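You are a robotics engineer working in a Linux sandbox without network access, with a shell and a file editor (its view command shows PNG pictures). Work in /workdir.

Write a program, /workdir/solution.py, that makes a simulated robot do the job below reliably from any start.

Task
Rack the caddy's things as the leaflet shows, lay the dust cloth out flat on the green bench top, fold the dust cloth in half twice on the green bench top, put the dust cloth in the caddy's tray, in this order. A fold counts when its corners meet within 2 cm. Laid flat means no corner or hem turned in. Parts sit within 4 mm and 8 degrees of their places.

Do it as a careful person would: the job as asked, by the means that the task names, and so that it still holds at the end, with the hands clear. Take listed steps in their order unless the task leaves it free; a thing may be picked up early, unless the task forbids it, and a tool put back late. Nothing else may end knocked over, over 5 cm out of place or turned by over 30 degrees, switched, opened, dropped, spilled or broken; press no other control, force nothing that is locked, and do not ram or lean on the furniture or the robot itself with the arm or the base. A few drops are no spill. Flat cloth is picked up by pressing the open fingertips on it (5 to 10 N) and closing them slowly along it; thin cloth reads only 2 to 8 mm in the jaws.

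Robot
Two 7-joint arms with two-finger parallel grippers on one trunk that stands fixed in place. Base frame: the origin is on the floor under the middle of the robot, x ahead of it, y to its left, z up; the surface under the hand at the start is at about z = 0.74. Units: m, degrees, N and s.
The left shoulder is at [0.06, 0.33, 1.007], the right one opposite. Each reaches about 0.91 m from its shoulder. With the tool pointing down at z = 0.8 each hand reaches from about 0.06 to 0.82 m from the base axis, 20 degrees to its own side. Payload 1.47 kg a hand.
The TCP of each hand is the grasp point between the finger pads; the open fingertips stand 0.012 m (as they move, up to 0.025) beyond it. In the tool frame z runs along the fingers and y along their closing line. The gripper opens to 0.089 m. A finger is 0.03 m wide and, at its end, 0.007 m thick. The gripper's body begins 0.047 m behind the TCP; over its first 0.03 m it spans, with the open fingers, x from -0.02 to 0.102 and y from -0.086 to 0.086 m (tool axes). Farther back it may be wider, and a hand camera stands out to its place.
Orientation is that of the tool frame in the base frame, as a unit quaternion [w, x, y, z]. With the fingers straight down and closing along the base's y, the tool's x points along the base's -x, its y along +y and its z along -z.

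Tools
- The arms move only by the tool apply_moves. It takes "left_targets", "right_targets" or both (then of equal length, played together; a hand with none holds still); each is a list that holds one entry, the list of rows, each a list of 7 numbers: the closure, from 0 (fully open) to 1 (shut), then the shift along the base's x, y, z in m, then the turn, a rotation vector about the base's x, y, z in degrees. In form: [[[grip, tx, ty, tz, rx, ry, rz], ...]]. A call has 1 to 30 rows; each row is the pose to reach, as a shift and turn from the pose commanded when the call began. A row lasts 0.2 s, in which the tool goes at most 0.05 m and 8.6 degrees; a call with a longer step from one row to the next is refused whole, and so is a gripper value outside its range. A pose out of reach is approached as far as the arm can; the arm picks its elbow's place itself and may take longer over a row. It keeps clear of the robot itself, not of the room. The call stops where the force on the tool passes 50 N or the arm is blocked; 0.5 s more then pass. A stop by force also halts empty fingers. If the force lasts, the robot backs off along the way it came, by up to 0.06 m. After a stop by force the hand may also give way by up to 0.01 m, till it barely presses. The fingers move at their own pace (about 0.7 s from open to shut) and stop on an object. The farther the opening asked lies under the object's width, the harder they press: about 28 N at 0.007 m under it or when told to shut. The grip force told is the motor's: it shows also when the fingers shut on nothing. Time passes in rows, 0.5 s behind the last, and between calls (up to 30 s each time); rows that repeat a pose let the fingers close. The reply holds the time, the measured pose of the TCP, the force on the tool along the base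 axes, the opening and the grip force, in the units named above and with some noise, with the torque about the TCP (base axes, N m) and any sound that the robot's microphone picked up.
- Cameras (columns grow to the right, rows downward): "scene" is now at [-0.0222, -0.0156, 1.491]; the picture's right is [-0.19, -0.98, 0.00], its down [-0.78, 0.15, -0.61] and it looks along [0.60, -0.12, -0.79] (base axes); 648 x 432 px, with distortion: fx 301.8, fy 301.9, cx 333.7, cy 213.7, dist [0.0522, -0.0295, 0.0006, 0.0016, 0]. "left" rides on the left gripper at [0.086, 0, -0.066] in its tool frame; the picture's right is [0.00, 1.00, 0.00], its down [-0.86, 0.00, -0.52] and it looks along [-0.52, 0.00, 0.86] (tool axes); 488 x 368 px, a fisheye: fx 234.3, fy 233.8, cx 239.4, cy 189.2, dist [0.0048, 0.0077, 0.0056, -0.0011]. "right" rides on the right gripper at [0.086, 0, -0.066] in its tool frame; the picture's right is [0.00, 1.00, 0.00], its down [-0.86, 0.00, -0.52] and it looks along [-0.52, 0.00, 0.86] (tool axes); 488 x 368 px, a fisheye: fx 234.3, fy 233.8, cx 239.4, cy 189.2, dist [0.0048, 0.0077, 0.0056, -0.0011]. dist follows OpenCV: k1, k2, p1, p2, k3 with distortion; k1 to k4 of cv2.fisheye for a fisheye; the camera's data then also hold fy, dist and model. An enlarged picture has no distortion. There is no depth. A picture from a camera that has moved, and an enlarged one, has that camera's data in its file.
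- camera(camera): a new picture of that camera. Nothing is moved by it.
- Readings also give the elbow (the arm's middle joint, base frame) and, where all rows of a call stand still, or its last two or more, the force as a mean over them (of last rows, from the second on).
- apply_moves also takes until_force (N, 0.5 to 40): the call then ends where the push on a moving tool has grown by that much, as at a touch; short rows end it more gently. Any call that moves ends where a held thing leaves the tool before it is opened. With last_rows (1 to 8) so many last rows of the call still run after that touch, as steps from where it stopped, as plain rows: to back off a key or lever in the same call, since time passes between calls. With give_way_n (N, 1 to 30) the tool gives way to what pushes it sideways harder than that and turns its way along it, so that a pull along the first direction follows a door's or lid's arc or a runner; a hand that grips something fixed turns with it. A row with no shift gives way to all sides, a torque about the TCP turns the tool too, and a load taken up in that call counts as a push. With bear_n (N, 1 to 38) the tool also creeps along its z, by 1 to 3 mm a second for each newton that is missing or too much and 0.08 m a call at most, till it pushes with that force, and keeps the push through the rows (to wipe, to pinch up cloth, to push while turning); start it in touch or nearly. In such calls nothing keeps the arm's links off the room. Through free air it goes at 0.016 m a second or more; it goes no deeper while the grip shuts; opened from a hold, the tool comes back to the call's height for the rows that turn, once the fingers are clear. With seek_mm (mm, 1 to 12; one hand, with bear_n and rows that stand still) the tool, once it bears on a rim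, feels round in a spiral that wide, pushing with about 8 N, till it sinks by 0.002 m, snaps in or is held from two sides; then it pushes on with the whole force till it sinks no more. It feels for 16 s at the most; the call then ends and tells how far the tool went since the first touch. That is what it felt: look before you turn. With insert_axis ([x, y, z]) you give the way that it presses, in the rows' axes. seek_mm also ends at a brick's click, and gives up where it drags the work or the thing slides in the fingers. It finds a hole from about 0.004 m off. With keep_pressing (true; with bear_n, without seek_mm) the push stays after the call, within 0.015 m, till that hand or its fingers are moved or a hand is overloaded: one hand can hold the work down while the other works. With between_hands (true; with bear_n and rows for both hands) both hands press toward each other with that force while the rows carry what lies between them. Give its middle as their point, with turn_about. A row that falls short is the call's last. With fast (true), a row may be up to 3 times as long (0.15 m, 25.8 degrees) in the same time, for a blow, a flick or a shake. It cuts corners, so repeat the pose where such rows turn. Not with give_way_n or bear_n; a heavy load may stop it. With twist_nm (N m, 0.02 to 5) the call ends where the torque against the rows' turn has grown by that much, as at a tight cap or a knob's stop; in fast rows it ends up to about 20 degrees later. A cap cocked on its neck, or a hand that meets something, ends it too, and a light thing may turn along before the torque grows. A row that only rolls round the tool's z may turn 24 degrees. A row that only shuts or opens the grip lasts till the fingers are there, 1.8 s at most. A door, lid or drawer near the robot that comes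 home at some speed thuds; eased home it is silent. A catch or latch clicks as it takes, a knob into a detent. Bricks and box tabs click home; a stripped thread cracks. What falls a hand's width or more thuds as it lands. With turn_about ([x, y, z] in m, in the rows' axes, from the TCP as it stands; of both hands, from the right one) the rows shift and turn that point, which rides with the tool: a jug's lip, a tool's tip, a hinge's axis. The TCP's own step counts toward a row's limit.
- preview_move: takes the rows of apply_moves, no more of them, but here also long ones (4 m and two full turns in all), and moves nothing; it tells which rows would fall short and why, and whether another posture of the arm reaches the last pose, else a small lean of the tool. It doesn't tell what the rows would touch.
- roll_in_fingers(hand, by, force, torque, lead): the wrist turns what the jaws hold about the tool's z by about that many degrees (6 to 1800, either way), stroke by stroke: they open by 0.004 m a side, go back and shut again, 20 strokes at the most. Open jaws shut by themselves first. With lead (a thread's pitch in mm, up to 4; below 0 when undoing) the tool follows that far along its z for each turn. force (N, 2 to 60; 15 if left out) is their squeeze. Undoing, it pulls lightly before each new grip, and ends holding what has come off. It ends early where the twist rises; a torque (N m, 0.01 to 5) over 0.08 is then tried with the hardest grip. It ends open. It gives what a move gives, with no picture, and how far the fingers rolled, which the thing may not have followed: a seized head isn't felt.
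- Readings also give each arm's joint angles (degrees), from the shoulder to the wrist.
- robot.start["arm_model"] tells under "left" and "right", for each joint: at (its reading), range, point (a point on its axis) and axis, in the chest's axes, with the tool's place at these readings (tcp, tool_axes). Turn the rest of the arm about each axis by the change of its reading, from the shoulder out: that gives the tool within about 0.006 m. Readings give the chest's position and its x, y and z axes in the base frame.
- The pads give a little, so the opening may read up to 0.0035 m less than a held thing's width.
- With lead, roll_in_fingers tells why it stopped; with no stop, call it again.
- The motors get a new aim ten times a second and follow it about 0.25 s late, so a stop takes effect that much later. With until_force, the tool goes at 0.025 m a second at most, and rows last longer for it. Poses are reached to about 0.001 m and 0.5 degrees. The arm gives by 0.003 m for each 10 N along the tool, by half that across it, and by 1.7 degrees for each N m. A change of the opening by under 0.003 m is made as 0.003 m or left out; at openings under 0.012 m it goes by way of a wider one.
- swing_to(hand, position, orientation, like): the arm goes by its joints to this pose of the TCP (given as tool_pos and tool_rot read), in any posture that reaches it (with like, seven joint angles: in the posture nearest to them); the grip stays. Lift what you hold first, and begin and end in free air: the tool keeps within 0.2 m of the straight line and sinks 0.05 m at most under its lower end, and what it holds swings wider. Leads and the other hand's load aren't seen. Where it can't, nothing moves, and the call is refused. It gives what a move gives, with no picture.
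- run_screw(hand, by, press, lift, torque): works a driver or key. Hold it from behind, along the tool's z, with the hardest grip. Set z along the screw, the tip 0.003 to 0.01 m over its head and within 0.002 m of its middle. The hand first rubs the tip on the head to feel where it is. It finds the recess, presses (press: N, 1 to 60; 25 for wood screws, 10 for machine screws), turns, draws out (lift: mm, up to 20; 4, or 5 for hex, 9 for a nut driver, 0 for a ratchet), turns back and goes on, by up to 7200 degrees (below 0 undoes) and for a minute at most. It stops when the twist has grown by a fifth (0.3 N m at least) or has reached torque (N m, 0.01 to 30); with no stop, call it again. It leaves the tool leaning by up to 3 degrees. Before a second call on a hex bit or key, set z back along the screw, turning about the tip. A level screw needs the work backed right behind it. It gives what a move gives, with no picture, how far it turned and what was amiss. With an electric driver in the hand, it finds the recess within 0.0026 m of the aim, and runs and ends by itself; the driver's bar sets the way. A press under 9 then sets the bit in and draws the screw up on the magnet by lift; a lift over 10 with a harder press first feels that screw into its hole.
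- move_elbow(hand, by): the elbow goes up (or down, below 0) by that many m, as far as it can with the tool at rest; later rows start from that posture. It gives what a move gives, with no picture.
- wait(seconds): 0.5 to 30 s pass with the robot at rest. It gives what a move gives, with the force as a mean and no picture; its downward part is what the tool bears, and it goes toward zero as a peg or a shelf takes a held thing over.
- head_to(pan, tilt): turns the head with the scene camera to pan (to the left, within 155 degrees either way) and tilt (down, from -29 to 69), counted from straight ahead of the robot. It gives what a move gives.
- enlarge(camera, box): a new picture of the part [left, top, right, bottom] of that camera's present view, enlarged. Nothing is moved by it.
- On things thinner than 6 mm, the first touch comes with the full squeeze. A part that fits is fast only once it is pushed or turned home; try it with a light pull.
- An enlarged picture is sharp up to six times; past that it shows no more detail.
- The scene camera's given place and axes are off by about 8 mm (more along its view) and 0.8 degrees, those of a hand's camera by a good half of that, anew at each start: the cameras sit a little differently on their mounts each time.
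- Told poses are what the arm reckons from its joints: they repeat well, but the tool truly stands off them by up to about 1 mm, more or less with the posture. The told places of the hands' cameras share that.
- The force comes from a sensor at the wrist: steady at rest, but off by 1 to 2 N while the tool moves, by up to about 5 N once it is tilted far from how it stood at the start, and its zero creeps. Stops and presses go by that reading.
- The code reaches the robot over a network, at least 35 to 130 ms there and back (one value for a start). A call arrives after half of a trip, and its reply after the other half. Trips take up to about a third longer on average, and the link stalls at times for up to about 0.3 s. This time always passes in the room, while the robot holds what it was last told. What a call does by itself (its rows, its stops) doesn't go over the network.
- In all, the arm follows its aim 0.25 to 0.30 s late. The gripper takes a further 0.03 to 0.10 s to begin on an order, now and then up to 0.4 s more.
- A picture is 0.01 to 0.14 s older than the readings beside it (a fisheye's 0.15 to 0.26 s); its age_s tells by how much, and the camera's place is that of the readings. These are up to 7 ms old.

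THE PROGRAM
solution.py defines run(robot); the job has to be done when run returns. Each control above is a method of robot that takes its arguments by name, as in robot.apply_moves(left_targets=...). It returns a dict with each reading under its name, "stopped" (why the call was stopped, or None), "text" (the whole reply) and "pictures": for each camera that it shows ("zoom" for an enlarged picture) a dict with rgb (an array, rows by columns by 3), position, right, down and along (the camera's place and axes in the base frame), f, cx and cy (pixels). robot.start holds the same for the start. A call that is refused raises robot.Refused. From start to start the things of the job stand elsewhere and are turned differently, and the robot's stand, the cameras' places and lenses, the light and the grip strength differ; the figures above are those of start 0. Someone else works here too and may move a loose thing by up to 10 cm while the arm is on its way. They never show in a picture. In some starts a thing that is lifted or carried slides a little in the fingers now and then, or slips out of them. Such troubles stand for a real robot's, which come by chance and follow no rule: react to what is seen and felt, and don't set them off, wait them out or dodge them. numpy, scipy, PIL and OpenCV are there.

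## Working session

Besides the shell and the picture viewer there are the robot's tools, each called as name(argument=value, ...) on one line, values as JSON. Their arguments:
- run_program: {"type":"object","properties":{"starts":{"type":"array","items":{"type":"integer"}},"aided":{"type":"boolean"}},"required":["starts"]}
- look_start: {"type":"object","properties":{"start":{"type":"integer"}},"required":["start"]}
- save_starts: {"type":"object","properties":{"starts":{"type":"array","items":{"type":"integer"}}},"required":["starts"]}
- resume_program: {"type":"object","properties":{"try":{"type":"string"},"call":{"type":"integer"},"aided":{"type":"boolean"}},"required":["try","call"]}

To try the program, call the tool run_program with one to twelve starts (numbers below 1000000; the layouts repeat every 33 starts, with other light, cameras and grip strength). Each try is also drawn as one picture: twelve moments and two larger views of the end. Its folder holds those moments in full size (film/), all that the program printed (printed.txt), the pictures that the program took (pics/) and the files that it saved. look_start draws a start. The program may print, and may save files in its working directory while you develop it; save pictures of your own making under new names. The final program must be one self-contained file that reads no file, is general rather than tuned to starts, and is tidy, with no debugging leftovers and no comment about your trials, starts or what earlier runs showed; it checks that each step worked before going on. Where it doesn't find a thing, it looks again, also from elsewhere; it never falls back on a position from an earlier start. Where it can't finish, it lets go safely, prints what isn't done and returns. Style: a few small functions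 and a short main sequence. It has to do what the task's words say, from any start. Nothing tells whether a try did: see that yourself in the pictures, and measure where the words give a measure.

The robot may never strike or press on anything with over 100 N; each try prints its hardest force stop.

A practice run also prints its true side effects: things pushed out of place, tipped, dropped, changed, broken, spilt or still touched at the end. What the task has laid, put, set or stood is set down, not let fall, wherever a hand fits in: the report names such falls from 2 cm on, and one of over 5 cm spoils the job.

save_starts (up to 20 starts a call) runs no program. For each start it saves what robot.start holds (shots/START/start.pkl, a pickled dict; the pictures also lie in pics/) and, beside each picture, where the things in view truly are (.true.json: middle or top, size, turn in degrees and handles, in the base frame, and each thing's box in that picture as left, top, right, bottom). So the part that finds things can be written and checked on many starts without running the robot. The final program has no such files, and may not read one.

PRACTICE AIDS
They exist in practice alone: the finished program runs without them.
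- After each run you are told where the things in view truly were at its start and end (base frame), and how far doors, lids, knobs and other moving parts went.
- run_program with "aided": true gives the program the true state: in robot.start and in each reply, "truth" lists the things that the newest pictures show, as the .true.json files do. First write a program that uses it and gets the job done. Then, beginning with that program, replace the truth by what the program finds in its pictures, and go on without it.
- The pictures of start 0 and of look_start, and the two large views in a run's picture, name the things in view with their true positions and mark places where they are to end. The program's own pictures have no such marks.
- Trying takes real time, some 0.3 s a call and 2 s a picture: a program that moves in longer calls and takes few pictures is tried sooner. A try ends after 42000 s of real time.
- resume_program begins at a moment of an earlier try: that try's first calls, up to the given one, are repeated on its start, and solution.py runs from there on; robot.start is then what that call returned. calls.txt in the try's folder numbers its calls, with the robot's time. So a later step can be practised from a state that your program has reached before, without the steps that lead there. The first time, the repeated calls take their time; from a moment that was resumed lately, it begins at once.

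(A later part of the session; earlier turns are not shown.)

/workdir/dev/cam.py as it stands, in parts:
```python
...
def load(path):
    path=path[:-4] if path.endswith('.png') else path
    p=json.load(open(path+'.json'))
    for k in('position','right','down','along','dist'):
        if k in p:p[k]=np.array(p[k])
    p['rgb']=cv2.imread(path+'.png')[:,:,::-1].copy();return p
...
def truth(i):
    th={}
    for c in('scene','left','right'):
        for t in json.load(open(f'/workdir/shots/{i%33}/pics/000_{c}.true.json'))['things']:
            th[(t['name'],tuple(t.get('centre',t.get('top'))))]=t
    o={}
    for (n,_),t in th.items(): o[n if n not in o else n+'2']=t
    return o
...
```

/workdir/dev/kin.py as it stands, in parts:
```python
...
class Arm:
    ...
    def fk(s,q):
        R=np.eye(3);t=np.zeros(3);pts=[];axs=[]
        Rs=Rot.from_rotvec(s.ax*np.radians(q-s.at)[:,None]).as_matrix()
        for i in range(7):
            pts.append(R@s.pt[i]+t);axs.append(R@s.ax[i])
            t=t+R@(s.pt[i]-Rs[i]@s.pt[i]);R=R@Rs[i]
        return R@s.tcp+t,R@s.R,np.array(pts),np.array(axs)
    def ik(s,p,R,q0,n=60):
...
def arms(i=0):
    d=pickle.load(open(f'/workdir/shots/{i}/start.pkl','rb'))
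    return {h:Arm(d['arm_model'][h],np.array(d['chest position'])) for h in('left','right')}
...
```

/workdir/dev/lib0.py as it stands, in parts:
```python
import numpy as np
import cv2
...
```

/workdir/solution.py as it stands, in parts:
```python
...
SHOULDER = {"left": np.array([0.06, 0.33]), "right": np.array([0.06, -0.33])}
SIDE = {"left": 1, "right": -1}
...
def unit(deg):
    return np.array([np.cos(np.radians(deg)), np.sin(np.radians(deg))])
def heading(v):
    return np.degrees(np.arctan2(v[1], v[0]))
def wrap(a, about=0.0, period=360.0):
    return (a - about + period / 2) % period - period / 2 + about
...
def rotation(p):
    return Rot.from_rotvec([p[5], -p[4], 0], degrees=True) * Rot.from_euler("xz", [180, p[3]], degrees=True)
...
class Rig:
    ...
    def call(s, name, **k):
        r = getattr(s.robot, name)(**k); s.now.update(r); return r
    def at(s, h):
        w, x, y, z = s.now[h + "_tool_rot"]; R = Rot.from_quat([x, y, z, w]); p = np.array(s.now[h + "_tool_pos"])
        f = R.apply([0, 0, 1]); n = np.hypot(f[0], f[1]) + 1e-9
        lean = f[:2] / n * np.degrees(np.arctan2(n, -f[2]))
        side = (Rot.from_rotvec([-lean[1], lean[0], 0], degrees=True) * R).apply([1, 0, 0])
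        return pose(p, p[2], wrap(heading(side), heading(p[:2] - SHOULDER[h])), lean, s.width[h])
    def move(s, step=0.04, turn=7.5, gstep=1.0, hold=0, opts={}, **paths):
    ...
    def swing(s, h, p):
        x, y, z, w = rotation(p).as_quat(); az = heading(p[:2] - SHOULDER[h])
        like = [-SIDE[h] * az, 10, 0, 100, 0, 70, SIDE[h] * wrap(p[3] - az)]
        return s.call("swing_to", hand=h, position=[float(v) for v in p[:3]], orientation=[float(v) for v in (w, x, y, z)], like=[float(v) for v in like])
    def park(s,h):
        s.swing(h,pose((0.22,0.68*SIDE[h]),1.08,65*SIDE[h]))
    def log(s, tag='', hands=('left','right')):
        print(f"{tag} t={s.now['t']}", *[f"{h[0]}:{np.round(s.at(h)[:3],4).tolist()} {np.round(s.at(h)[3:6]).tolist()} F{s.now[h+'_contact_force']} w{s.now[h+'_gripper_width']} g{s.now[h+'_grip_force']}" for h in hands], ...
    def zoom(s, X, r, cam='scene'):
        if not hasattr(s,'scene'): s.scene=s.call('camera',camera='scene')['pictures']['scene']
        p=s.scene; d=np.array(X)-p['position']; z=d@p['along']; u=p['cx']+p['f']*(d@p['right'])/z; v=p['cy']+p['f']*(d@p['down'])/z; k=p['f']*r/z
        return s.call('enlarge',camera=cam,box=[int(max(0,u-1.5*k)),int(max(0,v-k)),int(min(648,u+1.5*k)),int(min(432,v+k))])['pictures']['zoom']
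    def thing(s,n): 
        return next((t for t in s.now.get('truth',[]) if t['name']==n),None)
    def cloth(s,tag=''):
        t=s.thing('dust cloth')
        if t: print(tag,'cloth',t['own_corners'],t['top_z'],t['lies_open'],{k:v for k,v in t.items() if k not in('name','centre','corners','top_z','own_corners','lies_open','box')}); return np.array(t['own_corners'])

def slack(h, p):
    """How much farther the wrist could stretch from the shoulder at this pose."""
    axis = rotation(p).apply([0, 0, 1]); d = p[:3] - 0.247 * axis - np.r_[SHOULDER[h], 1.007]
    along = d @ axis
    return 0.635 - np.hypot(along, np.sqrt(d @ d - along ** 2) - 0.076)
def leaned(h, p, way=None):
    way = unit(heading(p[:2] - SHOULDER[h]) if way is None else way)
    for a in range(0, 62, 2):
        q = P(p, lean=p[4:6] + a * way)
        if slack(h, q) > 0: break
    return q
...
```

View /tmp/a.png

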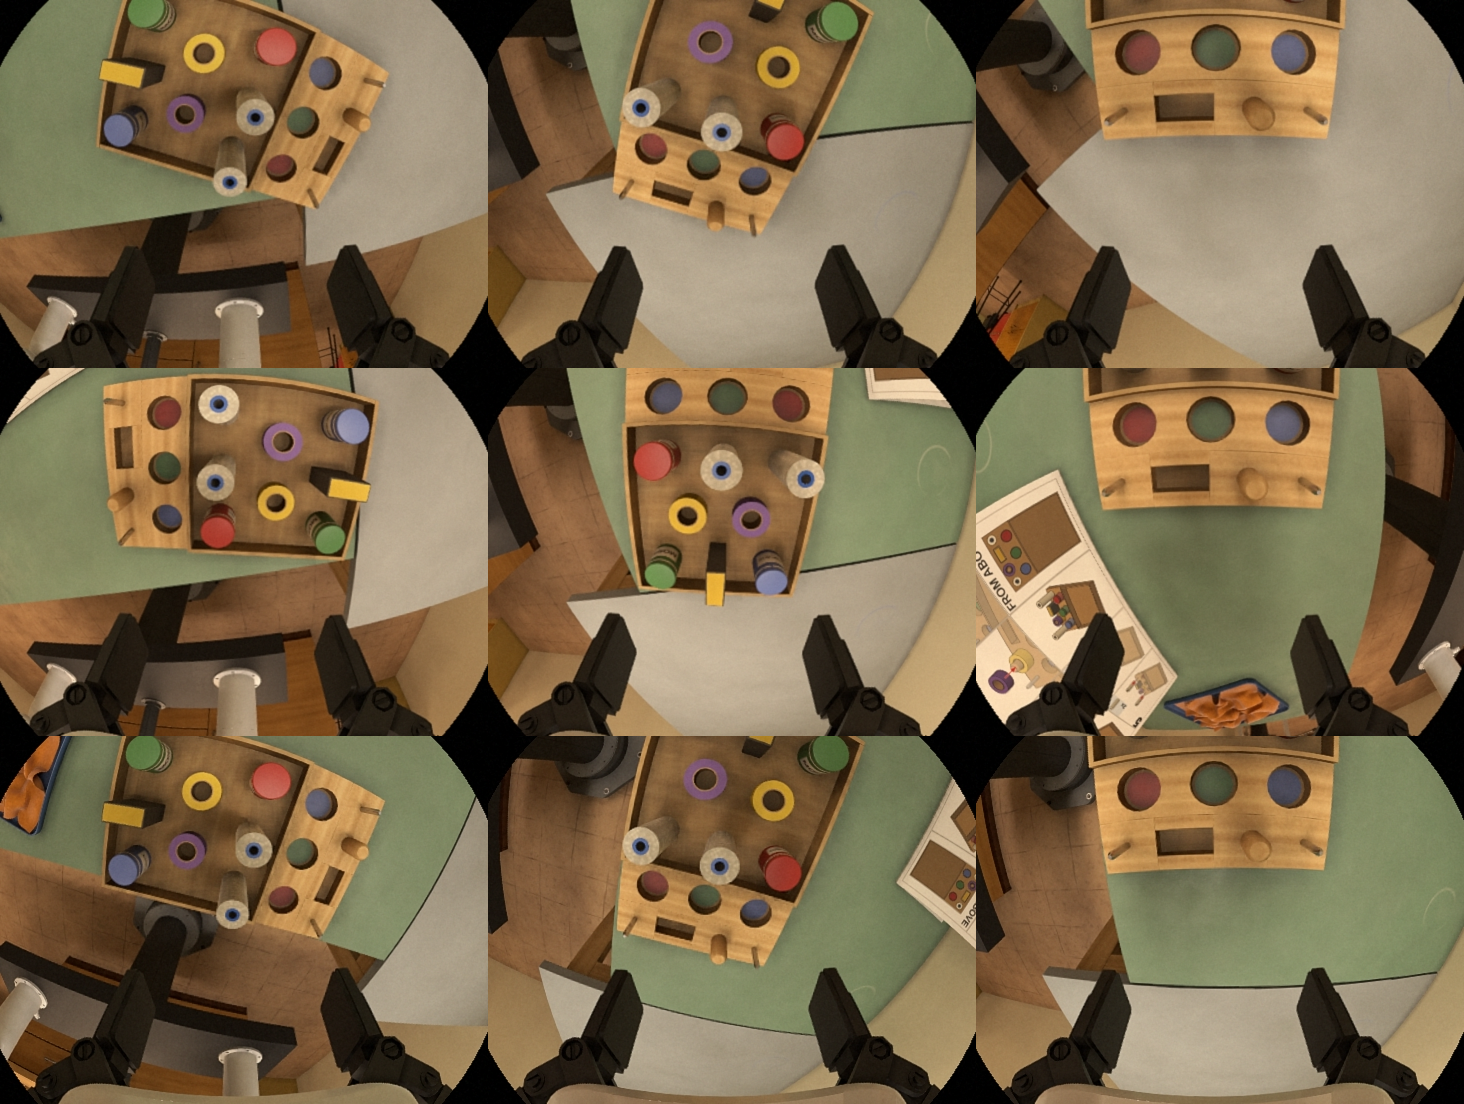

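```bash
cd /workdir/dev; cat > cl0.py <<'E'
import os
START=int(os.getcwd().split('start')[-1])
S=0.30
def U(v): v=np.array(v,float)[:2]; return v/np.linalg.norm(v)
def tip_pose(h,xy,z,ridge,w,lean=0,yaw=None,up=0.05):
    az=heading(np.array(xy)-SHOULDER[h]); yaw=wrap(ridge,az,180) if yaw is None else yaw
    way=unit(wrap(ridge,az,180))
    for a in range(lean,62,2):
        p=pose(xy,z+0.015*np.sin(np.radians(a)),yaw,a*way,w); p[:3]-=0.0245*rotation(p).apply([0,0,1])
        if slack(h,P(p,dz=up))>0: break
    return p
def tip(p): return p[:3]+0.0245*rotation(p).apply([0,0,1])
def at_tip(p,xyz): q=p.copy(); q[:3]+=np.array(xyz)-tip(p); return q
def pinch(g,force=7,**ps):
    g.move(**{h:[P(p,dz=0.04),P(p,dz=0.005)] for h,p in ps.items()})
    g.move(**{h:g.at(h) for h in ps},hold=4,opts=dict(bear_n=force)); g.log('bear',ps)
    g.move(**{h:[P(g.at(h),w=p[6]*0.6),P(g.at(h),w=p[6]*0.3),P(g.at(h),w=0)] for h,p in ps.items()},hold=1,opts=dict(bear_n=force)); g.log('shut',ps)
def look(g,c,tag,r=0.19):
    g.zoom(c,r); return g.cloth(tag)
def aside(g,hands=SIDE):
    g.move(**{h:[P(g.at(h),dz=0.05),pose((0.40,0.45*SIDE[h]),1.02,wrap(g.at(h)[3],20*SIDE[h],180) if abs(g.at(h)[3])>100 else g.at(h)[3],width=0.03)] for h in hands},step=0.048,turn=8.3)
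def goto(g,**ps):
    g.move(**{h:[leaned(h,P(p,z=0.90))] for h,p in ps.items()},step=0.048,turn=8.3)
def extract(g,pair,mode,yc,x0,w=0.028):
    C=np.array(g.thing('dust cloth')['own_corners']); c=C.mean(0)[:2]
    kl,kr=pair; along=U(C[kl]-C[kr]); inw=np.array([along[1],-along[0]]); inw*=np.sign(inw@(c-C[kl,:2]))
    ps={};off={}
    for h,k in(('left',kl),('right',kr)):
        a=U(C[(k+1)%4]-C[k]);b=U(C[(k-1)%4]-C[k])
        if abs(a@along)<abs(b@along):a,b=b,a
        m=mode[h[0]]
        da,db,ridge={'perp':(0.014,0.013,heading(b)),'par':(0.010,0.018,heading(a)),'diag':(0.017,0.017,heading(a+b))}[m]
        ps[h]=tip_pose(h,C[k,:2]+da*a+db*b,0.7465,ridge,w,lean=30 if (h=='right' and kl==3) else 0); off[h]=da
        print(h,ps[h].round(3))
    for h in('right','left'): g.swing(h,leaned(h,P(ps[h],z=0.9)))
    pinch(g,**ps); g.call('camera',camera='left');g.call('camera',camera='right')
    g.move(**{h:leaned(h,P(g.at(h),dz=0.12)) for h in SIDE},step=0.03);g.log('lift');g.cloth()
    turn=wrap(90-heading(along)); way=1 if kl==1 else -1
    yaw={h:ps[h][3]+turn for h in SIDE}
    def both(x,z,half,w=0,pitch=0): return {h:leaned(h,at_tip(pose((0,0),0,yaw[h],width=w),[x,yc+SIDE[h]*half,z]),0) for h in SIDE}
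    def fix(d,x,z,half): return {h:at_tip(p,[x,yc+SIDE[h]*half,z]) for h,p in d.items()}
    B=lambda x,z,half,w=0: fix(both(x,z,half,w),x,z,half)
    g.move(**{h:leaned(h,P(g.at(h),z=1.08)) for h in SIDE},step=0.04)
    g.move(**B(0.5,1.07,0.115),step=0.04);g.log('hang')
    g.move(**B(0.5,1.07,0.155),step=0.005,opts=dict(until_force=3));g.log('taut')
    half=min(0.148,(tip(g.at('left'))[1]-tip(g.at('right'))[1])/2-0.002)
    look(g,[0.5,yc,0.93],'taut',0.2)
    if way==1:
        pts=[(x0+0.355,1.06),(x0+0.31,1.0),(x0+0.06,0.765),(x0+0.025,0.748)]
    else:
        pts=[(x0-0.04,1.04),(x0-0.04,0.86),(x0+0.05,0.78),(x0+0.27,0.765),(x0+0.31,0.748)]
    g.move(**B(*pts[0],half),step=0.035,hold=2)
    g.move(**{h:[B(*q,half)[h] for q in pts[1:]] for h in SIDE},step=0.025);g.log('laid');g.cloth('laid')
    g.move(**{h:g.at(h) for h in SIDE},hold=2,opts=dict(bear_n=4))
    d={}
    for h in SIDE:
        p=g.at(h);n=unit(p[3]+90);n*=np.sign(n@np.array([-way,SIDE[h]]));d[h]=[P(p,dxy=n*w/2*f,w=w*f) for f in(0.5,0.75,1,1.2)]
    g.move(**d,opts=dict(bear_n=4));g.log('unpinch')
    aside(g)
    return look(g,[x0+0.17,yc,0.74],'flat0')
def order(C):
    C=C[:,:2];c=C.mean(0);a=np.array([heading(p-c) for p in C])
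    return [C[np.argmin(abs(wrap(a-t)))] for t in(135,-135,-45,45)]  # near-left near-right far-right far-left
def smooth(g,C,c):
    for pair in((3,2),(0,1)):
        Q=np.array(order(C));m=Q.mean(0);ideal=np.array([[-1,1],[-1,-1],[1,-1],[1,1]])*S/2
        q=Q-m;a=np.degrees(np.arctan2((ideal[:,0]*q[:,1]-ideal[:,1]*q[:,0]).sum(),(ideal*q).sum()))
        T=m+ideal@np.array([unit(a),unit(a+90)])*1.02
        ps={};to={}
        for h,k in zip(('left','right'),pair):
            d=U(m-Q[k]);ps[h]=tip_pose(h,Q[k]+0.02*d,0.742,0,0.0);to[h]=T[k]-Q[k]
        print('drag',pair,{h:v.round(3) for h,v in to.items()})
        goto(g,**ps);g.move(**{h:P(p,dz=0.006) for h,p in ps.items()})
        g.move(**{h:[g.at(h)]*3+[P(g.at(h),dxy=to[h])] for h in ps},step=0.005,opts=dict(bear_n=3));g.log('dragged')
        g.move(**{h:P(g.at(h),dz=0.05) for h in ps})
        g.call('enlarge',camera='scene',box=[224,120,444,270]);C2=g.cloth('smooth');C=C if C2 is None else C2
    aside(g);return look(g,c,'flat1')
def lay(g,ps,d,length,release):
    """ps: pinch poses; lift by length, lay toward direction d"""
    t={h:tip(g.at(h)) for h in ps};p0={h:g.at(h) for h in ps}
    def K(s,z,ln=0): return {h:at_tip(leaned(h,at_tip(P(p0[h],lean=p0[h][4:6]-d*ln),[*(t[h][:2]+d*s),0.74+z])),[*(t[h][:2]+d*s),0.74+z]) for h in ps}
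    g.move(**K(0,length+0.025),step=0.02);g.log('up',ps);look(g,[*np.mean(list(t.values()),0)[:2],0.82],'up')
    g.move(**{h:[K(*k)[h] for k in[(-0.06,length+0.015),(-0.03,length-0.025),(length-0.07,0.04,release/2),(length-0.04,0.010,release)]] for h in ps},step=0.02,turn=6);g.log('down',ps);g.cloth('down')
    g.move(**{h:P(g.at(h),w=0.016) for h in ps},hold=1)
    g.move(**{h:[P(g.at(h),dxy=d*0.035),P(g.at(h),dxy=d*0.04,dz=0.04)] for h in ps},step=0.012)
def fold_mid(g,C,c,way,w,release):
    Q=order(C);ml=(Q[0]+Q[3])/2;mr=(Q[1]+Q[2])/2;a=U(ml-mr);d=np.array([a[1],-a[0]])*way
    ps={'left':tip_pose('left',ml-0.02*a,0.742,heading(a),w,yaw=wrap(heading(a),90)),'right':tip_pose('right',mr+0.02*a,0.742,heading(a),w,yaw=wrap(heading(-a),-90))}
    goto(g,**ps);pinch(g,**ps);lay(g,ps,d,0.15,release);aside(g)
    return look(g,c,'fold1')
def fold_over(g,C,c,way,w,l0,l1):
    Q=order(C);src,dst=((0,1),(3,2)) if way==1 else ((3,2),(0,1));ps={};to={}
    a=U(Q[0]+Q[3]-Q[1]-Q[2]);d=np.array([a[1],-a[0]])*way
    for h,i,j in zip(('left','right'),src,dst):
        ps[h]=tip_pose(h,Q[i]-SIDE[h]*a*(w/2+0.002)+d*0.008,0.742,heading(d),w,lean=l0);to[h]=Q[j]-SIDE[h]*a*(w/2+0.002)-d*0.008
    goto(g,**ps);pinch(g,**ps);path={}
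    for h in ps:
        p=g.at(h);t=tip(p);path[h]=[]
        for f in np.linspace(0.1,1,10):
            z=0.74+0.012*f+0.11*np.sin(np.pi*f)**0.8 if f<1 else 0.755;xy=t[:2]+(to[h]-t[:2])*(1-np.cos(np.pi*f))/2
            ln=p[4:6]*(1-f)+f*l1*unit(0);path[h].append(at_tip(leaned(h,at_tip(P(p,lean=ln),[*xy,z]),0),[*xy,z]))
    g.move(**path,step=0.025,turn=7);g.log('over');look(g,c,'over')
    g.move(**{h:P(g.at(h),w=0.02) for h in ps},hold=1)
    g.move(**{h:[P(g.at(h),dxy=d*0.03),P(g.at(h),dxy=d*0.035,dz=0.04)] for h in ps},step=0.012);aside(g)
    return look(g,c,'fold1')
def rect(C,fold):
    C=C[:,:2];s=C[np.argsort(C[:,1])];r=s[:2].mean(0);l=s[2:].mean(0);a=U(l-r);n=np.array([a[1],-a[0]])*fold
    return l,r,a,n
def fold2_mid(g,C,c,fold,w,release,two=False):
    l,r,a,n=rect(C,fold);m=(l+r)/2+n*0.07
    ps={'left':tip_pose('left',m,0.744,heading(n),w)}
    goto(g,**ps);pinch(g,**ps);lay(g,ps,a,0.15,release);aside(g,['left'])
    return look(g,c,'fold2')
def fold2_over(g,C,c,fold,w):
    l,r,a,n=rect(C,fold);s=l+n*0.07-a*0.012;e=r+n*0.07+a*0.012
    p=tip_pose('right',s,0.744,heading(a),w,lean=30);goto(g,right=p);pinch(g,right=p);p=g.at('right');path=[]
    for f in np.linspace(0.1,1,10):
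        z=0.74+0.012*f+0.11*np.sin(np.pi*f)**0.8 if f<1 else 0.757
        path.append(at_tip(P(p,lean=p[4:6]*(1-f)-f*45*a),[*(s+(e-s)*(1-np.cos(np.pi*f))/2),z]))
    g.move(right=path,step=0.025);look(g,c,'over');g.move(right=P(g.at('right'),w=0.02),hold=1);g.move(right=[P(g.at('right'),dxy=-a*0.03),P(g.at('right'),dxy=-a*0.035,dz=0.04)],step=0.012);aside(g,['right'])
    return look(g,c,'fold2')
E
cat cl0.py - <<'E' | ./x.sh
def run(robot):
    g=Rig(robot)
    B=g.thing('green bench top')['top'];x0=B[0]-0.32
    for h in SIDE: g.park(h)
    g.call('head_to',pan=0,tilt=50);g.call('camera',camera='scene')
    yc={10:-0.09,6:-0.03,1:-0.02,7:-0.04,5:-0.01}[START%33];c=[x0+0.17,yc,0.74]
    pair,ml,mr={10:((1,2),'perp','perp'),43:((1,2),'par','par'),6:((1,2),'diag','diag'),1:((3,2),'perp','perp'),7:((3,2),'diag','diag'),5:((1,2),'par','diag')}[START]
    C=extract(g,pair,dict(l=ml,r=mr),yc,x0)
    C=smooth(g,C,c)
    if START==10: C=fold_mid(g,C,c,-1,0.03,0);fold2_mid(g,C,c,-1,0.035,0)
    if START==43: C=fold_mid(g,C,c,1,0.03,20);fold2_mid(g,C,c,1,0.05,30)
    if START==6: C=fold_over(g,C,c,-1,0.025,0,50);fold2_mid(g,C,c,1,0.035,30)
    if START==1: C=fold_mid(g,C,c,-1,0.04,35);fold2_over(g,C,c,-1,0.03)
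    if START==7: C=fold_over(g,C,c,1,0.025,45,0);fold2_mid(g,C,c,-1,0.035,30)
    if START==5: C=fold_mid(g,C,c,1,0.024,0);fold2_over(g,C,c,1,0.03)
E
cat > fake.py <<'E'
"""Kinematic stand-in for the robot: checks calls for form, step limits and reach; no physics."""
import sys,os,pickle,json,numpy as np
sys.path.insert(0,'/workdir/dev')
from scipy.spatial.transform import Rotation as Rot
import kin,cam
class Fake:
    class Refused(Exception):pass
    def __init__(s,i):
        s.start=pickle.load(open(f'/workdir/shots/{i%33}/start.pkl','rb'));s.r={k:v for k,v in s.start.items()};s.start['truth']=s.r['truth']=list(cam.truth(i).values());s.A=kin.arms(i%33);s.calls=0;s.bad=0
    def pose(s,h):
        w,x,y,z=s.r[h+'_tool_rot'];return np.array(s.r[h+'_tool_pos']),Rot.from_quat([x,y,z,w])
    def set(s,h,p,R,q0=None):
        q,e=s.A[h].ik(p,R.as_matrix(),s.r[h+'_joint angles'] if q0 is None else q0)
        if e>0.002: s.bad+=1;print('UNREACHABLE call',s.calls,h,p.round(3),round(e,3),q.round()) if s.bad<6 else 0
        x,y,z,w=R.as_quat();s.r[h+'_tool_pos']=p.tolist();s.r[h+'_tool_rot']=[w,x,y,z];s.r[h+'_joint angles']=q.tolist()
    def clear(s):
        P=[]
        for h in s.A:
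            t,R,pts,_=s.A[h].fk(np.array(s.r[h+'_joint angles']));c=[pts[3],pts[5],pts[6],t-0.06*R[:,2]]
            P.append(np.concatenate([np.linspace(a,b,8) for a,b in zip(c,c[1:])]))
        d=np.linalg.norm(P[0][:,None]-P[1],axis=2).min()
        if d<0.13: print('ARMS CLOSE call',s.calls,round(d,3))
    def apply_moves(s,**k):
        s.calls+=1
        for h in s.A:
            if h+'_targets' in k:
                rows=np.array(k[h+'_targets'][0]);assert 1<=len(rows)<=30 and np.isfinite(rows).all();p,R=s.pose(h);a=np.zeros(7)
                for r in rows:
                    assert np.linalg.norm(r[1:4]-a[1:4])<=0.05 and np.degrees((Rot.from_rotvec(r[4:],degrees=True)*Rot.from_rotvec(a[4:],degrees=True).inv()).magnitude())<=8.6,(a,r);a=r
                    s.set(h,p+r[1:4],Rot.from_rotvec(r[4:],degrees=True)*R)
        s.clear();s.r['t']+=0.2*len(rows)+0.6;return dict(s.r)
    def swing_to(s,hand,position,orientation,like=None):
        s.calls+=1;w,x,y,z=orientation;s.set(hand,np.array(position),Rot.from_quat([x,y,z,w]),like);s.clear();s.r['t']+=3;return dict(s.r)
    def enlarge(s,**k): s.calls+=1;return dict(s.r,pictures={'zoom':s.start['pictures']['scene']})
    def __getattr__(s,n): return lambda **k: dict(s.r)
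if __name__=='__main__':
    for i in map(int,sys.argv[1:]):
        os.makedirs(f'/tmp/f/start{i}',exist_ok=True);os.chdir(f'/tmp/f/start{i}');ns={};exec(open('/workdir/solution.py').read(),ns);f=Fake(i)
        if 'look' in ns:
            def look(g,c,tag,r=0):
                c=np.array(c)
                if tag=='fold1': f2=0.15*(1 if i in(10,1,7) else -1);return np.array([[c[0]+f2,c[1]+y,0.74] for y in(.15,.15,-.15,-.15)])
                return np.array([[c[0]+a,c[1]+b,0.74] for a,b in((.15,.15),(-.15,.15),(-.15,-.15),(.15,-.15))])
            ns['look']=look;ns['Rig'].cloth=lambda *a:None
        ns['Rig'].log=lambda *a:None;ns['run'](f);print(i,'t',round(f.r['t']),'calls',f.calls)
E
python3 fake.py 10 43 6 1 7 5 2>&1 | grep -v drag
```

```text
left [ 0.511  0.378  0.771 -4.628  0.    -0.     0.028]
right [ 0.468  0.207  0.771 -6.563  0.    -0.     0.028]
10 t 92 calls 45
left [5.17e-01 3.82e-01 7.71e-01 7.61e+01 0.00e+00 0.00e+00 2.80e-02]
right [4.72e-01 2.03e-01 7.71e-01 7.61e+01 0.00e+00 0.00e+00 2.80e-02]
UNREACHABLE call 35 left [0.718 0.043 0.774] 0.004 [ 18.  79.  13.  23.  -5.  81. 112.]
UNREACHABLE call 35 left [0.72  0.043 0.784] 0.005 [ 19.  78.  10.  23.  -2.  82. 112.]
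UNREACHABLE call 35 left [0.721 0.043 0.794] 0.006 [ 19.  77.   9.  23.  -1.  82. 111.]
UNREACHABLE call 35 left [0.722 0.043 0.804] 0.007 [ 19.  76.   9.  23.  -0.  83. 111.]
UNREACHABLE call 35 left [0.723 0.043 0.814] 0.009 [ 19.  75.   9.  23.  -0.  84. 111.]
43 t 92 calls 45
left [ 4.8100e-01  4.6000e-01  7.7100e-01 -5.6788e+01  0.0000e+00 -0.0000e+00
  2.8000e-02]
right [4.3100e-01 2.9500e-01 7.7200e-01 3.2327e+01 5.0700e+00 3.2090e+00
 2.8000e-02]
UNREACHABLE call 34 right [ 0.329 -0.165  0.781] 0.005 [139.  47. -57. 179.  24. -30.  71.]
UNREACHABLE call 34 right [ 0.328 -0.165  0.791] 0.013 [142.  44. -60. 179.  28. -28.  66.]
UNREACHABLE call 34 right [ 0.326 -0.165  0.801] 0.017 [146.  41. -62. 179.  35. -26.  59.]
UNREACHABLE call 34 right [ 0.325 -0.165  0.811] 0.015 [150.  38. -63. 179.  44. -24.  50.]
UNREACHABLE call 35 right [ 0.325 -0.165  0.836] 0.01 [165.  38. -75. 179.  59. -16.  35.]
6 t 88 calls 44
left [6.7200e-01 2.4400e-01 7.7100e-01 8.1212e+01 0.0000e+00 0.0000e+00
 2.8000e-02]
right [4.7200e-01 2.5400e-01 7.7500e-01 7.6373e+01 7.0680e+00 2.9156e+01
 2.8000e-02]
ARMS CLOSE call 9 0.118
UNREACHABLE call 10 left [0.537 0.127 1.091] 0.023 [ 43.   9. -23.  86.   4.  85. 173.]
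UNREACHABLE call 10 left [0.525 0.116 1.092] 0.015 [ 86.  19. -74.  87.  18.  88. 173.]
UNREACHABLE call 11 left [0.5   0.097 1.094] 0.009 [  76.   76. -130.   84.   77.  130.  173.]
UNREACHABLE call 11 left [0.5   0.097 1.094] 0.039 [  68.   84. -140.   84.   89.  141.  173.]
UNREACHABLE call 11 left [0.5   0.098 1.094] 0.077 [  67.   85. -142.   84.   90.  142.  173.]
1 t 124 calls 52
left [ 6.8200e-01  2.0100e-01  7.7100e-01 -4.9639e+01  0.0000e+00 -0.0000e+00
  2.8000e-02]
right [4.7900e-01 2.0500e-01 7.7500e-01 3.7864e+01 2.3684e+01 1.8414e+01
 2.8000e-02]
ARMS CLOSE call 9 0.116
7 t 93 calls 45
left [5.2100e-01 4.8300e-01 7.7100e-01 8.3504e+01 0.0000e+00 0.0000e+00
 2.8000e-02]
right [4.9500e-01 3.0300e-01 7.7400e-01 4.2131e+01 1.1866e+01 1.0733e+01
 2.8000e-02]
5 t 91 calls 45
```

```bash
cd /workdir/dev; python3 - <<'E'
s=open('cl0.py').read()
s=s.replace("lean=30 if (h=='right' and kl==3) else 0); off[h]=da","lean=34 if (h=='right' and kl==3) else 0,yaw=wrap(ridge,-80,180) if (h=='left' and kl==3) else None); off[h]=da")
s=s.replace("        print(h,ps[h].round(3))\n","")
s=s.replace("    g.move(**{h:leaned(h,P(g.at(h),z=1.08)) for h in SIDE},step=0.04)\n","    if kl==1: g.move(**{h:leaned(h,P(g.at(h),z=1.08)) for h in SIDE},step=0.04)\n")
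open('cl0.py','w').write(s)
E
cat cl0.py - <<'E' | ./x.sh
def run(robot):
    g=Rig(robot)
    B=g.thing('green bench top')['top'];x0=B[0]-0.32
    for h in SIDE: g.park(h)
    g.call('head_to',pan=0,tilt=50);g.call('camera',camera='scene')
    yc={10:-0.09,6:-0.03,1:-0.02,7:-0.04,5:-0.01}[START%33];c=[x0+0.17,yc,0.74]
    pair,ml,mr={10:((1,2),'perp','perp'),43:((1,2),'par','par'),6:((1,2),'diag','diag'),1:((3,2),'perp','perp'),7:((3,2),'diag','diag'),5:((1,2),'par','diag')}[START]
    C=extract(g,pair,dict(l=ml,r=mr),yc,x0)
    C=smooth(g,C,c)
    if START==10: C=fold_mid(g,C,c,-1,0.03,0);fold2_mid(g,C,c,-1,0.035,0)
    if START==43: C=fold_mid(g,C,c,1,0.03,0);fold2_mid(g,C,c,1,0.05,30)
    if START==1: C=fold_over(g,C,c,-1,0.025,0,42);fold2_mid(g,C,c,1,0.035,30)
    if START==6: C=fold_mid(g,C,c,-1,0.04,25);fold2_over(g,C,c,-1,0.03)
    if START==7: C=fold_over(g,C,c,1,0.025,25,0);fold2_mid(g,C,c,-1,0.035,30)
    if START==5: C=fold_mid(g,C,c,1,0.024,0);fold2_over(g,C,c,1,0.03)
E
python3 fake.py 10 43 6 1 7 5 2>&1 | grep -v drag
```

```text
10 t 92 calls 45
UNREACHABLE call 36 left [0.721 0.04  0.864] 0.004 [ 23.  71.   5.  23.  -5.  86. 115.]
43 t 92 calls 45
UNREACHABLE call 33 left [0.412 0.1   0.783] 0.018 [ 31.   7.   0. 148. -58.  12. 173.]
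UNREACHABLE call 33 right [ 0.401 -0.16   0.772] 0.133 [ 66.   6. -45. 153. -88.   4. 173.]
UNREACHABLE call 36 right [ 0.361 -0.16   0.837] 0.006 [ 173.   26. -129.  170.   17.    9.  119.]
UNREACHABLE call 39 right [0.301 0.096 0.813] 0.022 [ 173.  -22. -120.  145.    2.   -0.  -43.]
UNREACHABLE call 39 right [0.301 0.096 0.778] 0.102 [ 173.  -27. -131.  146.   -7.   -7.  -38.]
6 t 91 calls 45
UNREACHABLE call 36 left [0.751 0.016 0.909] 0.018 [ 173.  -65. -112.   63.  -79.   67.   56.]
UNREACHABLE call 36 left [ 0.78 -0.02  0.9 ] 0.127 [ 173.  -80.  -93.   50. -102.   76.   54.]
UNREACHABLE call 37 left [ 0.78  -0.02   0.871] 0.125 [ 173.  -84.  -90.   51. -107.   77.   54.]
UNREACHABLE call 37 left [ 0.78  -0.02   0.842] 0.127 [ 173.  -87.  -89.   51. -110.   77.   54.]
UNREACHABLE call 37 left [ 0.78  -0.02   0.813] 0.132 [ 173.  -90.  -88.   50. -112.   76.   54.]
1 t 91 calls 44
7 t 92 calls 44
5 t 91 calls 45
```

```bash
cd /workdir/dev; sed -i 's/if START==43: C=fold_mid(g,C,c,1,0.03,0);fold2_mid(g,C,c,1,0.05,30)/if START==43: C=fold_mid(g,C,c,-1,0.03,15);fold2_mid(g,C,c,-1,0.05,30)/; s/if START==6: C=fold_mid(g,C,c,-1,0.04,25);fold2_over(g,C,c,-1,0.03)/if START==6: C=fold_mid(g,C,c,1,0.04,15);fold2_over(g,C,c,1,0.03)/; s/fold_over(g,C,c,-1,0.025,0,42)/fold_over(g,C,c,-1,0.025,0,35)/' ../solution.py; sed -i 's/i in(10,1,7)/i in(10,43,7)/' fake.py; python3 fake.py 10 43 6 1 7 5 2>&1 | grep -v drag; sed -i "s/if r\[\"stopped\"\]: print('stopped:',r\['stopped'\])/if r[\"stopped\"]: print('stopped:',r['stopped'][11:75])/" ../solution.py lib0.py; sed -i 's/^import numpy as np$/import numpy as np, sys\nsys.stdout=open("log.txt","w",buffering=1)/' ../solution.py; head -3 ../solution.py
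```

```text
10 t 92 calls 45
43 t 92 calls 45
UNREACHABLE call 36 left [0.677 0.1   0.864] 0.005 [ 16.  70.  11.  23.  -5. 101. 111.]
6 t 91 calls 45
1 t 91 calls 44
7 t 92 calls 44
5 t 91 calls 45
import numpy as np, sys
sys.stdout=open("log.txt","w",buffering=1)
import cv2
```

run_program(starts=[10,43,6,1,7,5], aided=true)

```text
start 10: the program ran to its end; ended at 134 s after 61 calls; force stops 0; side effects: none; picture: runs/008_start10/film.png
truly, at the start (base frame, m): blue tester pot middle [0.452, -0.516, 0.774], turned -1.0 degrees; green tester pot middle [0.454, -0.37, 0.774], turned -1.0 degrees; red tester pot middle [0.6, -0.372, 0.774], turned -1.0 degrees; roller sleeve middle [0.599, -0.445, 0.796], turned -91.0 degrees; roller sleeve middle [0.598, -0.518, 0.796], turned -91.0 degrees; yellow edging tape middle [0.527, -0.404, 0.758], turned -91.0 degrees; purple edging tape middle [0.526, -0.484, 0.758], turned -91.0 degrees; sanding sponge middle [0.453, -0.443, 0.783], turned 179.0 degrees; dust cloth middle [0.587, 0.28, 0.757], its own corners [[0.711, 0.376, 0.745], [0.501, 0.393, 0.745], [0.452, 0.195, 0.755], [0.678, 0.169, 0.745]], 42% lying open; green bench top top [0.721, -0.02, 0.74], turned -90.0 degrees; caddy's tray top [0.526, -0.444, 0.746], turned -91.0 degrees; paint caddy middle [0.583, -0.445, 0.775], turned -91.0 degrees; cloth tray middle [0.587, 0.278, 0.748], turned -96.0 degrees; leaflet middle [0.862, -0.042, 0.873], turned -93.0 degrees
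truly, at the end (base frame, m): blue tester pot middle [0.444, -0.535, 0.774], turned -2.0 degrees; green tester pot middle [0.448, -0.389, 0.774], turned -2.0 degrees; red tester pot middle [0.594, -0.393, 0.774], turned -1.0 degrees; roller sleeve middle [0.591, -0.468, 0.796], turned -92.0 degrees; roller sleeve middle [0.59, -0.541, 0.796], turned -92.0 degrees; yellow edging tape middle [0.52, -0.425, 0.758], turned -92.0 degrees; purple edging tape middle [0.518, -0.505, 0.758], turned -92.0 degrees; sanding sponge middle [0.446, -0.463, 0.783], turned 178.0 degrees; dust cloth middle [0.598, -0.217, 0.749], its own corners [[0.619, -0.07, 0.741], [0.656, -0.344, 0.741], [0.375, -0.2, 0.738], [0.678, -0.333, 0.746]], 41% lying open; green bench top top [0.721, -0.02, 0.74], turned -90.0 degrees; caddy's tray top [0.518, -0.466, 0.746], turned -92.0 degrees; paint caddy middle [0.575, -0.468, 0.775], turned -92.0 degrees; cloth tray middle [0.587, 0.277, 0.748], turned -97.0 degrees

start 43: the program ran to its end; ended at 129 s after 57 calls; force stops 1, the hardest at 54 N; side effects: none; picture: runs/008_start43/film.png
truly, at the start (base frame, m): blue tester pot middle [0.452, -0.516, 0.774], turned -1.0 degrees; green tester pot middle [0.454, -0.37, 0.774], turned -1.0 degrees; red tester pot middle [0.6, -0.372, 0.774], turned -1.0 degrees; roller sleeve middle [0.599, -0.445, 0.796], turned -91.0 degrees; roller sleeve middle [0.598, -0.518, 0.796], turned -91.0 degrees; yellow edging tape middle [0.527, -0.404, 0.758], turned -91.0 degrees; purple edging tape middle [0.526, -0.484, 0.758], turned -91.0 degrees; sanding sponge middle [0.453, -0.443, 0.783], turned 179.0 degrees; dust cloth middle [0.587, 0.28, 0.757], its own corners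 [[0.711, 0.376, 0.745], [0.501, 0.393, 0.745], [0.452, 0.195, 0.755], [0.678, 0.169, 0.745]], 42% lying open; green bench top top [0.721, -0.02, 0.74], turned -90.0 degrees; caddy's tray top [0.526, -0.444, 0.746], turned -91.0 degrees; cloth tray middle [0.587, 0.278, 0.748], turned -96.0 degrees; leaflet middle [0.862, -0.042, 0.873], turned -93.0 degrees
truly, at the end (base frame, m): blue tester pot middle [0.452, -0.516, 0.774], turned -1.0 degrees; green tester pot middle [0.454, -0.37, 0.774], turned -1.0 degrees; red tester pot middle [0.6, -0.372, 0.774], turned -1.0 degrees; roller sleeve middle [0.599, -0.445, 0.796], turned -91.0 degrees; roller sleeve middle [0.598, -0.518, 0.796], turned -91.0 degrees; yellow edging tape middle [0.527, -0.404, 0.758], turned -91.0 degrees; purple edging tape middle [0.526, -0.484, 0.758], turned -91.0 degrees; sanding sponge middle [0.453, -0.443, 0.783], turned 179.0 degrees; dust cloth middle [0.53, 0.365, 0.761], its own corners [[0.628, 0.398, 0.745], [0.465, 0.393, 0.745], [0.471, 0.313, 0.745], [0.522, 0.259, 0.745]], 25% lying open; green bench top top [0.721, -0.02, 0.74], turned -90.0 degrees; caddy's tray top [0.526, -0.444, 0.746], turned -91.0 degrees; cloth tray middle [0.563, 0.321, 0.748], turned -103.0 degrees; paint caddy middle [0.583, -0.445, 0.775], turned -91.0 degrees

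start 6: the program ran to its end; ended at 118 s after 57 calls; force stops 1, the hardest at 56 N; side effects: none; picture: runs/008_start6/film.png
truly, at the start (base frame, m): blue tester pot middle [0.44, -0.435, 0.774], turned -36.0 degrees; green tester pot middle [0.525, -0.317, 0.774], turned -36.0 degrees; red tester pot middle [0.644, -0.402, 0.774], turned -36.0 degrees; roller sleeve middle [0.601, -0.461, 0.796], turned -126.0 degrees; roller sleeve middle [0.559, -0.52, 0.796], turned -126.0 degrees; yellow edging tape middle [0.565, -0.386, 0.758], turned -126.0 degrees; purple edging tape middle [0.518, -0.451, 0.758], turned -126.0 degrees; sanding sponge middle [0.483, -0.376, 0.783], turned 144.0 degrees; dust cloth middle [0.55, 0.362, 0.757], its own corners [[0.678, 0.452, 0.745], [0.469, 0.479, 0.745], [0.412, 0.283, 0.755], [0.636, 0.247, 0.745]], 43% lying open; green bench top top [0.671, -0.02, 0.74], turned -90.0 degrees; caddy's tray top [0.542, -0.419, 0.746], turned -126.0 degrees; paint caddy middle [0.588, -0.452, 0.775], turned -126.0 degrees; leaflet middle [0.83, -0.012, 0.873], turned -91.0 degrees; cloth tray middle [0.55, 0.36, 0.748], turned -98.0 degrees
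truly, at the end (base frame, m): blue tester pot middle [0.44, -0.435, 0.774], turned -36.0 degrees; green tester pot middle [0.525, -0.317, 0.774], turned -36.0 degrees; red tester pot middle [0.644, -0.402, 0.774], turned -36.0 degrees; roller sleeve middle [0.601, -0.461, 0.796], turned -126.0 degrees; roller sleeve middle [0.559, -0.52, 0.796], turned -126.0 degrees; yellow edging tape middle [0.565, -0.386, 0.758], turned -126.0 degrees; purple edging tape middle [0.518, -0.451, 0.758], turned -126.0 degrees; sanding sponge middle [0.483, -0.376, 0.783], turned 144.0 degrees; dust cloth middle [0.637, 0.362, 0.759], its own corners [[0.666, 0.459, 0.747], [0.65, 0.481, 0.755], [0.563, 0.235, 0.768], [0.593, 0.245, 0.749]], 29% lying open; green bench top top [0.671, -0.02, 0.74], turned -90.0 degrees; caddy's tray top [0.542, -0.419, 0.746], turned -126.0 degrees; cloth tray middle [0.586, 0.358, 0.748], turned -98.0 degrees; paint caddy middle [0.588, -0.452, 0.775], turned -126.0 degrees; leaflet middle [0.83, -0.012, 0.873], turned -91.0 degrees

start 1: the program ran to its end; ended at 121 s after 57 calls; force stops 2, the hardest at 87 N; side effects: none; picture: runs/008_start1/film.png
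truly, at the start (base frame, m): blue tester pot middle [0.573, -0.278, 0.774], turned -121.0 degrees; green tester pot middle [0.699, -0.352, 0.774], turned -121.0 degrees; red tester pot middle [0.625, -0.478, 0.774], turned -121.0 degrees; roller sleeve middle [0.562, -0.441, 0.796], turned 149.0 degrees; roller sleeve middle [0.499, -0.403, 0.796], turned 149.0 degrees; yellow edging tape middle [0.634, -0.398, 0.758], turned 149.0 degrees; purple edging tape middle [0.565, -0.357, 0.758], turned 149.0 degrees; sanding sponge middle [0.636, -0.315, 0.783], turned 59.0 degrees; dust cloth middle [0.593, 0.341, 0.757], its own corners [[0.716, 0.437, 0.745], [0.506, 0.453, 0.745], [0.458, 0.255, 0.755], [0.684, 0.23, 0.745]], 42% lying open; green bench top top [0.721, 0.03, 0.74], turned -90.0 degrees; caddy's tray top [0.599, -0.378, 0.746], turned 149.0 degrees; cloth tray middle [0.593, 0.339, 0.748], turned -96.0 degrees; paint caddy middle [0.57, -0.427, 0.775], turned 149.0 degrees
truly, at the end (base frame, m): blue tester pot middle [0.573, -0.278, 0.774], turned -121.0 degrees; green tester pot middle [0.699, -0.352, 0.774], turned -121.0 degrees; red tester pot middle [0.625, -0.478, 0.774], turned -121.0 degrees; roller sleeve middle [0.562, -0.441, 0.796], turned 149.0 degrees; roller sleeve middle [0.499, -0.403, 0.796], turned 149.0 degrees; yellow edging tape middle [0.634, -0.398, 0.758], turned 149.0 degrees; purple edging tape middle [0.565, -0.357, 0.758], turned 149.0 degrees; sanding sponge middle [0.636, -0.315, 0.783], turned 59.0 degrees; dust cloth middle [0.602, 0.397, 0.758], its own corners [[0.733, 0.305, 0.741], [0.499, 0.49, 0.745], [0.549, 0.269, 0.745], [0.688, 0.343, 0.777]], 37% lying open; green bench top top [0.721, 0.03, 0.74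], turned -90.0 degrees; caddy's tray top [0.599, -0.378, 0.746], turned 149.0 degrees; paint caddy middle [0.57, -0.427, 0.775], turned 149.0 degrees; cloth tray middle [0.579, 0.373, 0.748], turned -94.0 degrees

start 7: the program ran to its end; ended at 116 s after 56 calls; force stops 1, the hardest at 55 N; side effects: none; picture: runs/008_start7/film.png
truly, at the start (base frame, m): blue tester pot middle [0.424, -0.289, 0.774], turned -80.0 degrees; green tester pot middle [0.568, -0.265, 0.774], turned -80.0 degrees; red tester pot middle [0.592, -0.409, 0.774], turned -80.0 degrees; roller sleeve middle [0.52, -0.421, 0.796], turned -170.0 degrees; roller sleeve middle [0.448, -0.433, 0.796], turned -170.0 degrees; yellow edging tape middle [0.547, -0.342, 0.758], turned -170.0 degrees; purple edging tape middle [0.468, -0.355, 0.758], turned -170.0 degrees; sanding sponge middle [0.496, -0.277, 0.783], turned 100.0 degrees; dust cloth middle [0.6, 0.289, 0.757], its own corners [[0.718, 0.391, 0.745], [0.507, 0.397, 0.745], [0.469, 0.197, 0.755], [0.697, 0.183, 0.745]], 42% lying open; green bench top top [0.671, -0.02, 0.74], turned -90.0 degrees; caddy's tray top [0.508, -0.349, 0.746], turned -170.0 degrees; paint caddy middle [0.517, -0.405, 0.775], turned -170.0 degrees; cloth tray middle [0.6, 0.287, 0.748], turned -93.0 degrees
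truly, at the end (base frame, m): blue tester pot middle [0.424, -0.289, 0.774], turned -80.0 degrees; green tester pot middle [0.568, -0.265, 0.774], turned -80.0 degrees; red tester pot middle [0.592, -0.409, 0.774], turned -80.0 degrees; roller sleeve middle [0.52, -0.421, 0.796], turned -170.0 degrees; roller sleeve middle [0.448, -0.433, 0.796], turned -170.0 degrees; yellow edging tape middle [0.547, -0.342, 0.758], turned -170.0 degrees; purple edging tape middle [0.468, -0.355, 0.758], turned -170.0 degrees; sanding sponge middle [0.496, -0.277, 0.783], turned 100.0 degrees; dust cloth middle [0.558, 0.359, 0.759], its own corners [[0.63, 0.428, 0.745], [0.448, 0.328, 0.769], [0.527, 0.31, 0.745], [0.611, 0.232, 0.745]], 28% lying open; green bench top top [0.671, -0.02, 0.74], turned -90.0 degrees; caddy's tray top [0.508, -0.349, 0.746], turned -170.0 degrees; paint caddy middle [0.517, -0.405, 0.775], turned -170.0 degrees; cloth tray middle [0.594, 0.324, 0.748], turned -98.0 degrees

start 5: the program ran to its end; ended at 135 s after 59 calls; force stops 1, the hardest at 50 N; side effects: cloth tray was pushed out of place; picture: runs/008_start5/film.png
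truly, at the start (base frame, m): blue tester pot middle [0.785, -0.399, 0.774], turned 158.0 degrees; green tester pot middle [0.731, -0.534, 0.774], turned 158.0 degrees; red tester pot middle [0.595, -0.481, 0.774], turned 158.0 degrees; roller sleeve middle [0.622, -0.413, 0.796], turned 68.0 degrees; roller sleeve middle [0.649, -0.345, 0.796], turned 68.0 degrees; yellow edging tape middle [0.675, -0.477, 0.758], turned 68.0 degrees; purple edging tape middle [0.705, -0.402, 0.758], turned 68.0 degrees; sanding sponge middle [0.758, -0.467, 0.783], turned -22.0 degrees; dust cloth middle [0.604, 0.392, 0.757], its own corners [[0.714, 0.502, 0.745], [0.504, 0.492, 0.745], [0.481, 0.29, 0.755], [0.708, 0.293, 0.745]], 42% lying open; green bench top top [0.671, 0.03, 0.74], turned -90.0 degrees; caddy's tray top [0.69, -0.44, 0.746], turned 68.0 degrees
truly, at the end (base frame, m): blue tester pot middle [0.785, -0.399, 0.774], turned 158.0 degrees; green tester pot middle [0.731, -0.534, 0.774], turned 158.0 degrees; red tester pot middle [0.595, -0.481, 0.774], turned 158.0 degrees; roller sleeve middle [0.622, -0.413, 0.796], turned 68.0 degrees; roller sleeve middle [0.649, -0.345, 0.796], turned 68.0 degrees; yellow edging tape middle [0.675, -0.477, 0.758], turned 68.0 degrees; purple edging tape middle [0.705, -0.402, 0.758], turned 68.0 degrees; sanding sponge middle [0.758, -0.467, 0.783], turned -22.0 degrees; dust cloth middle [0.526, 0.272, 0.749], its own corners [[0.56, 0.323, 0.744], [0.414, 0.133, 0.741], [0.522, 0.262, 0.741], [0.52, 0.39, 0.741]], 43% lying open; green bench top top [0.671, 0.03, 0.74], turned -90.0 degrees; cloth tray middle [0.58, 0.499, 0.748], turned -105.0 degrees; paint caddy middle [0.637, -0.419, 0.775], turned 68.0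 degrees
```

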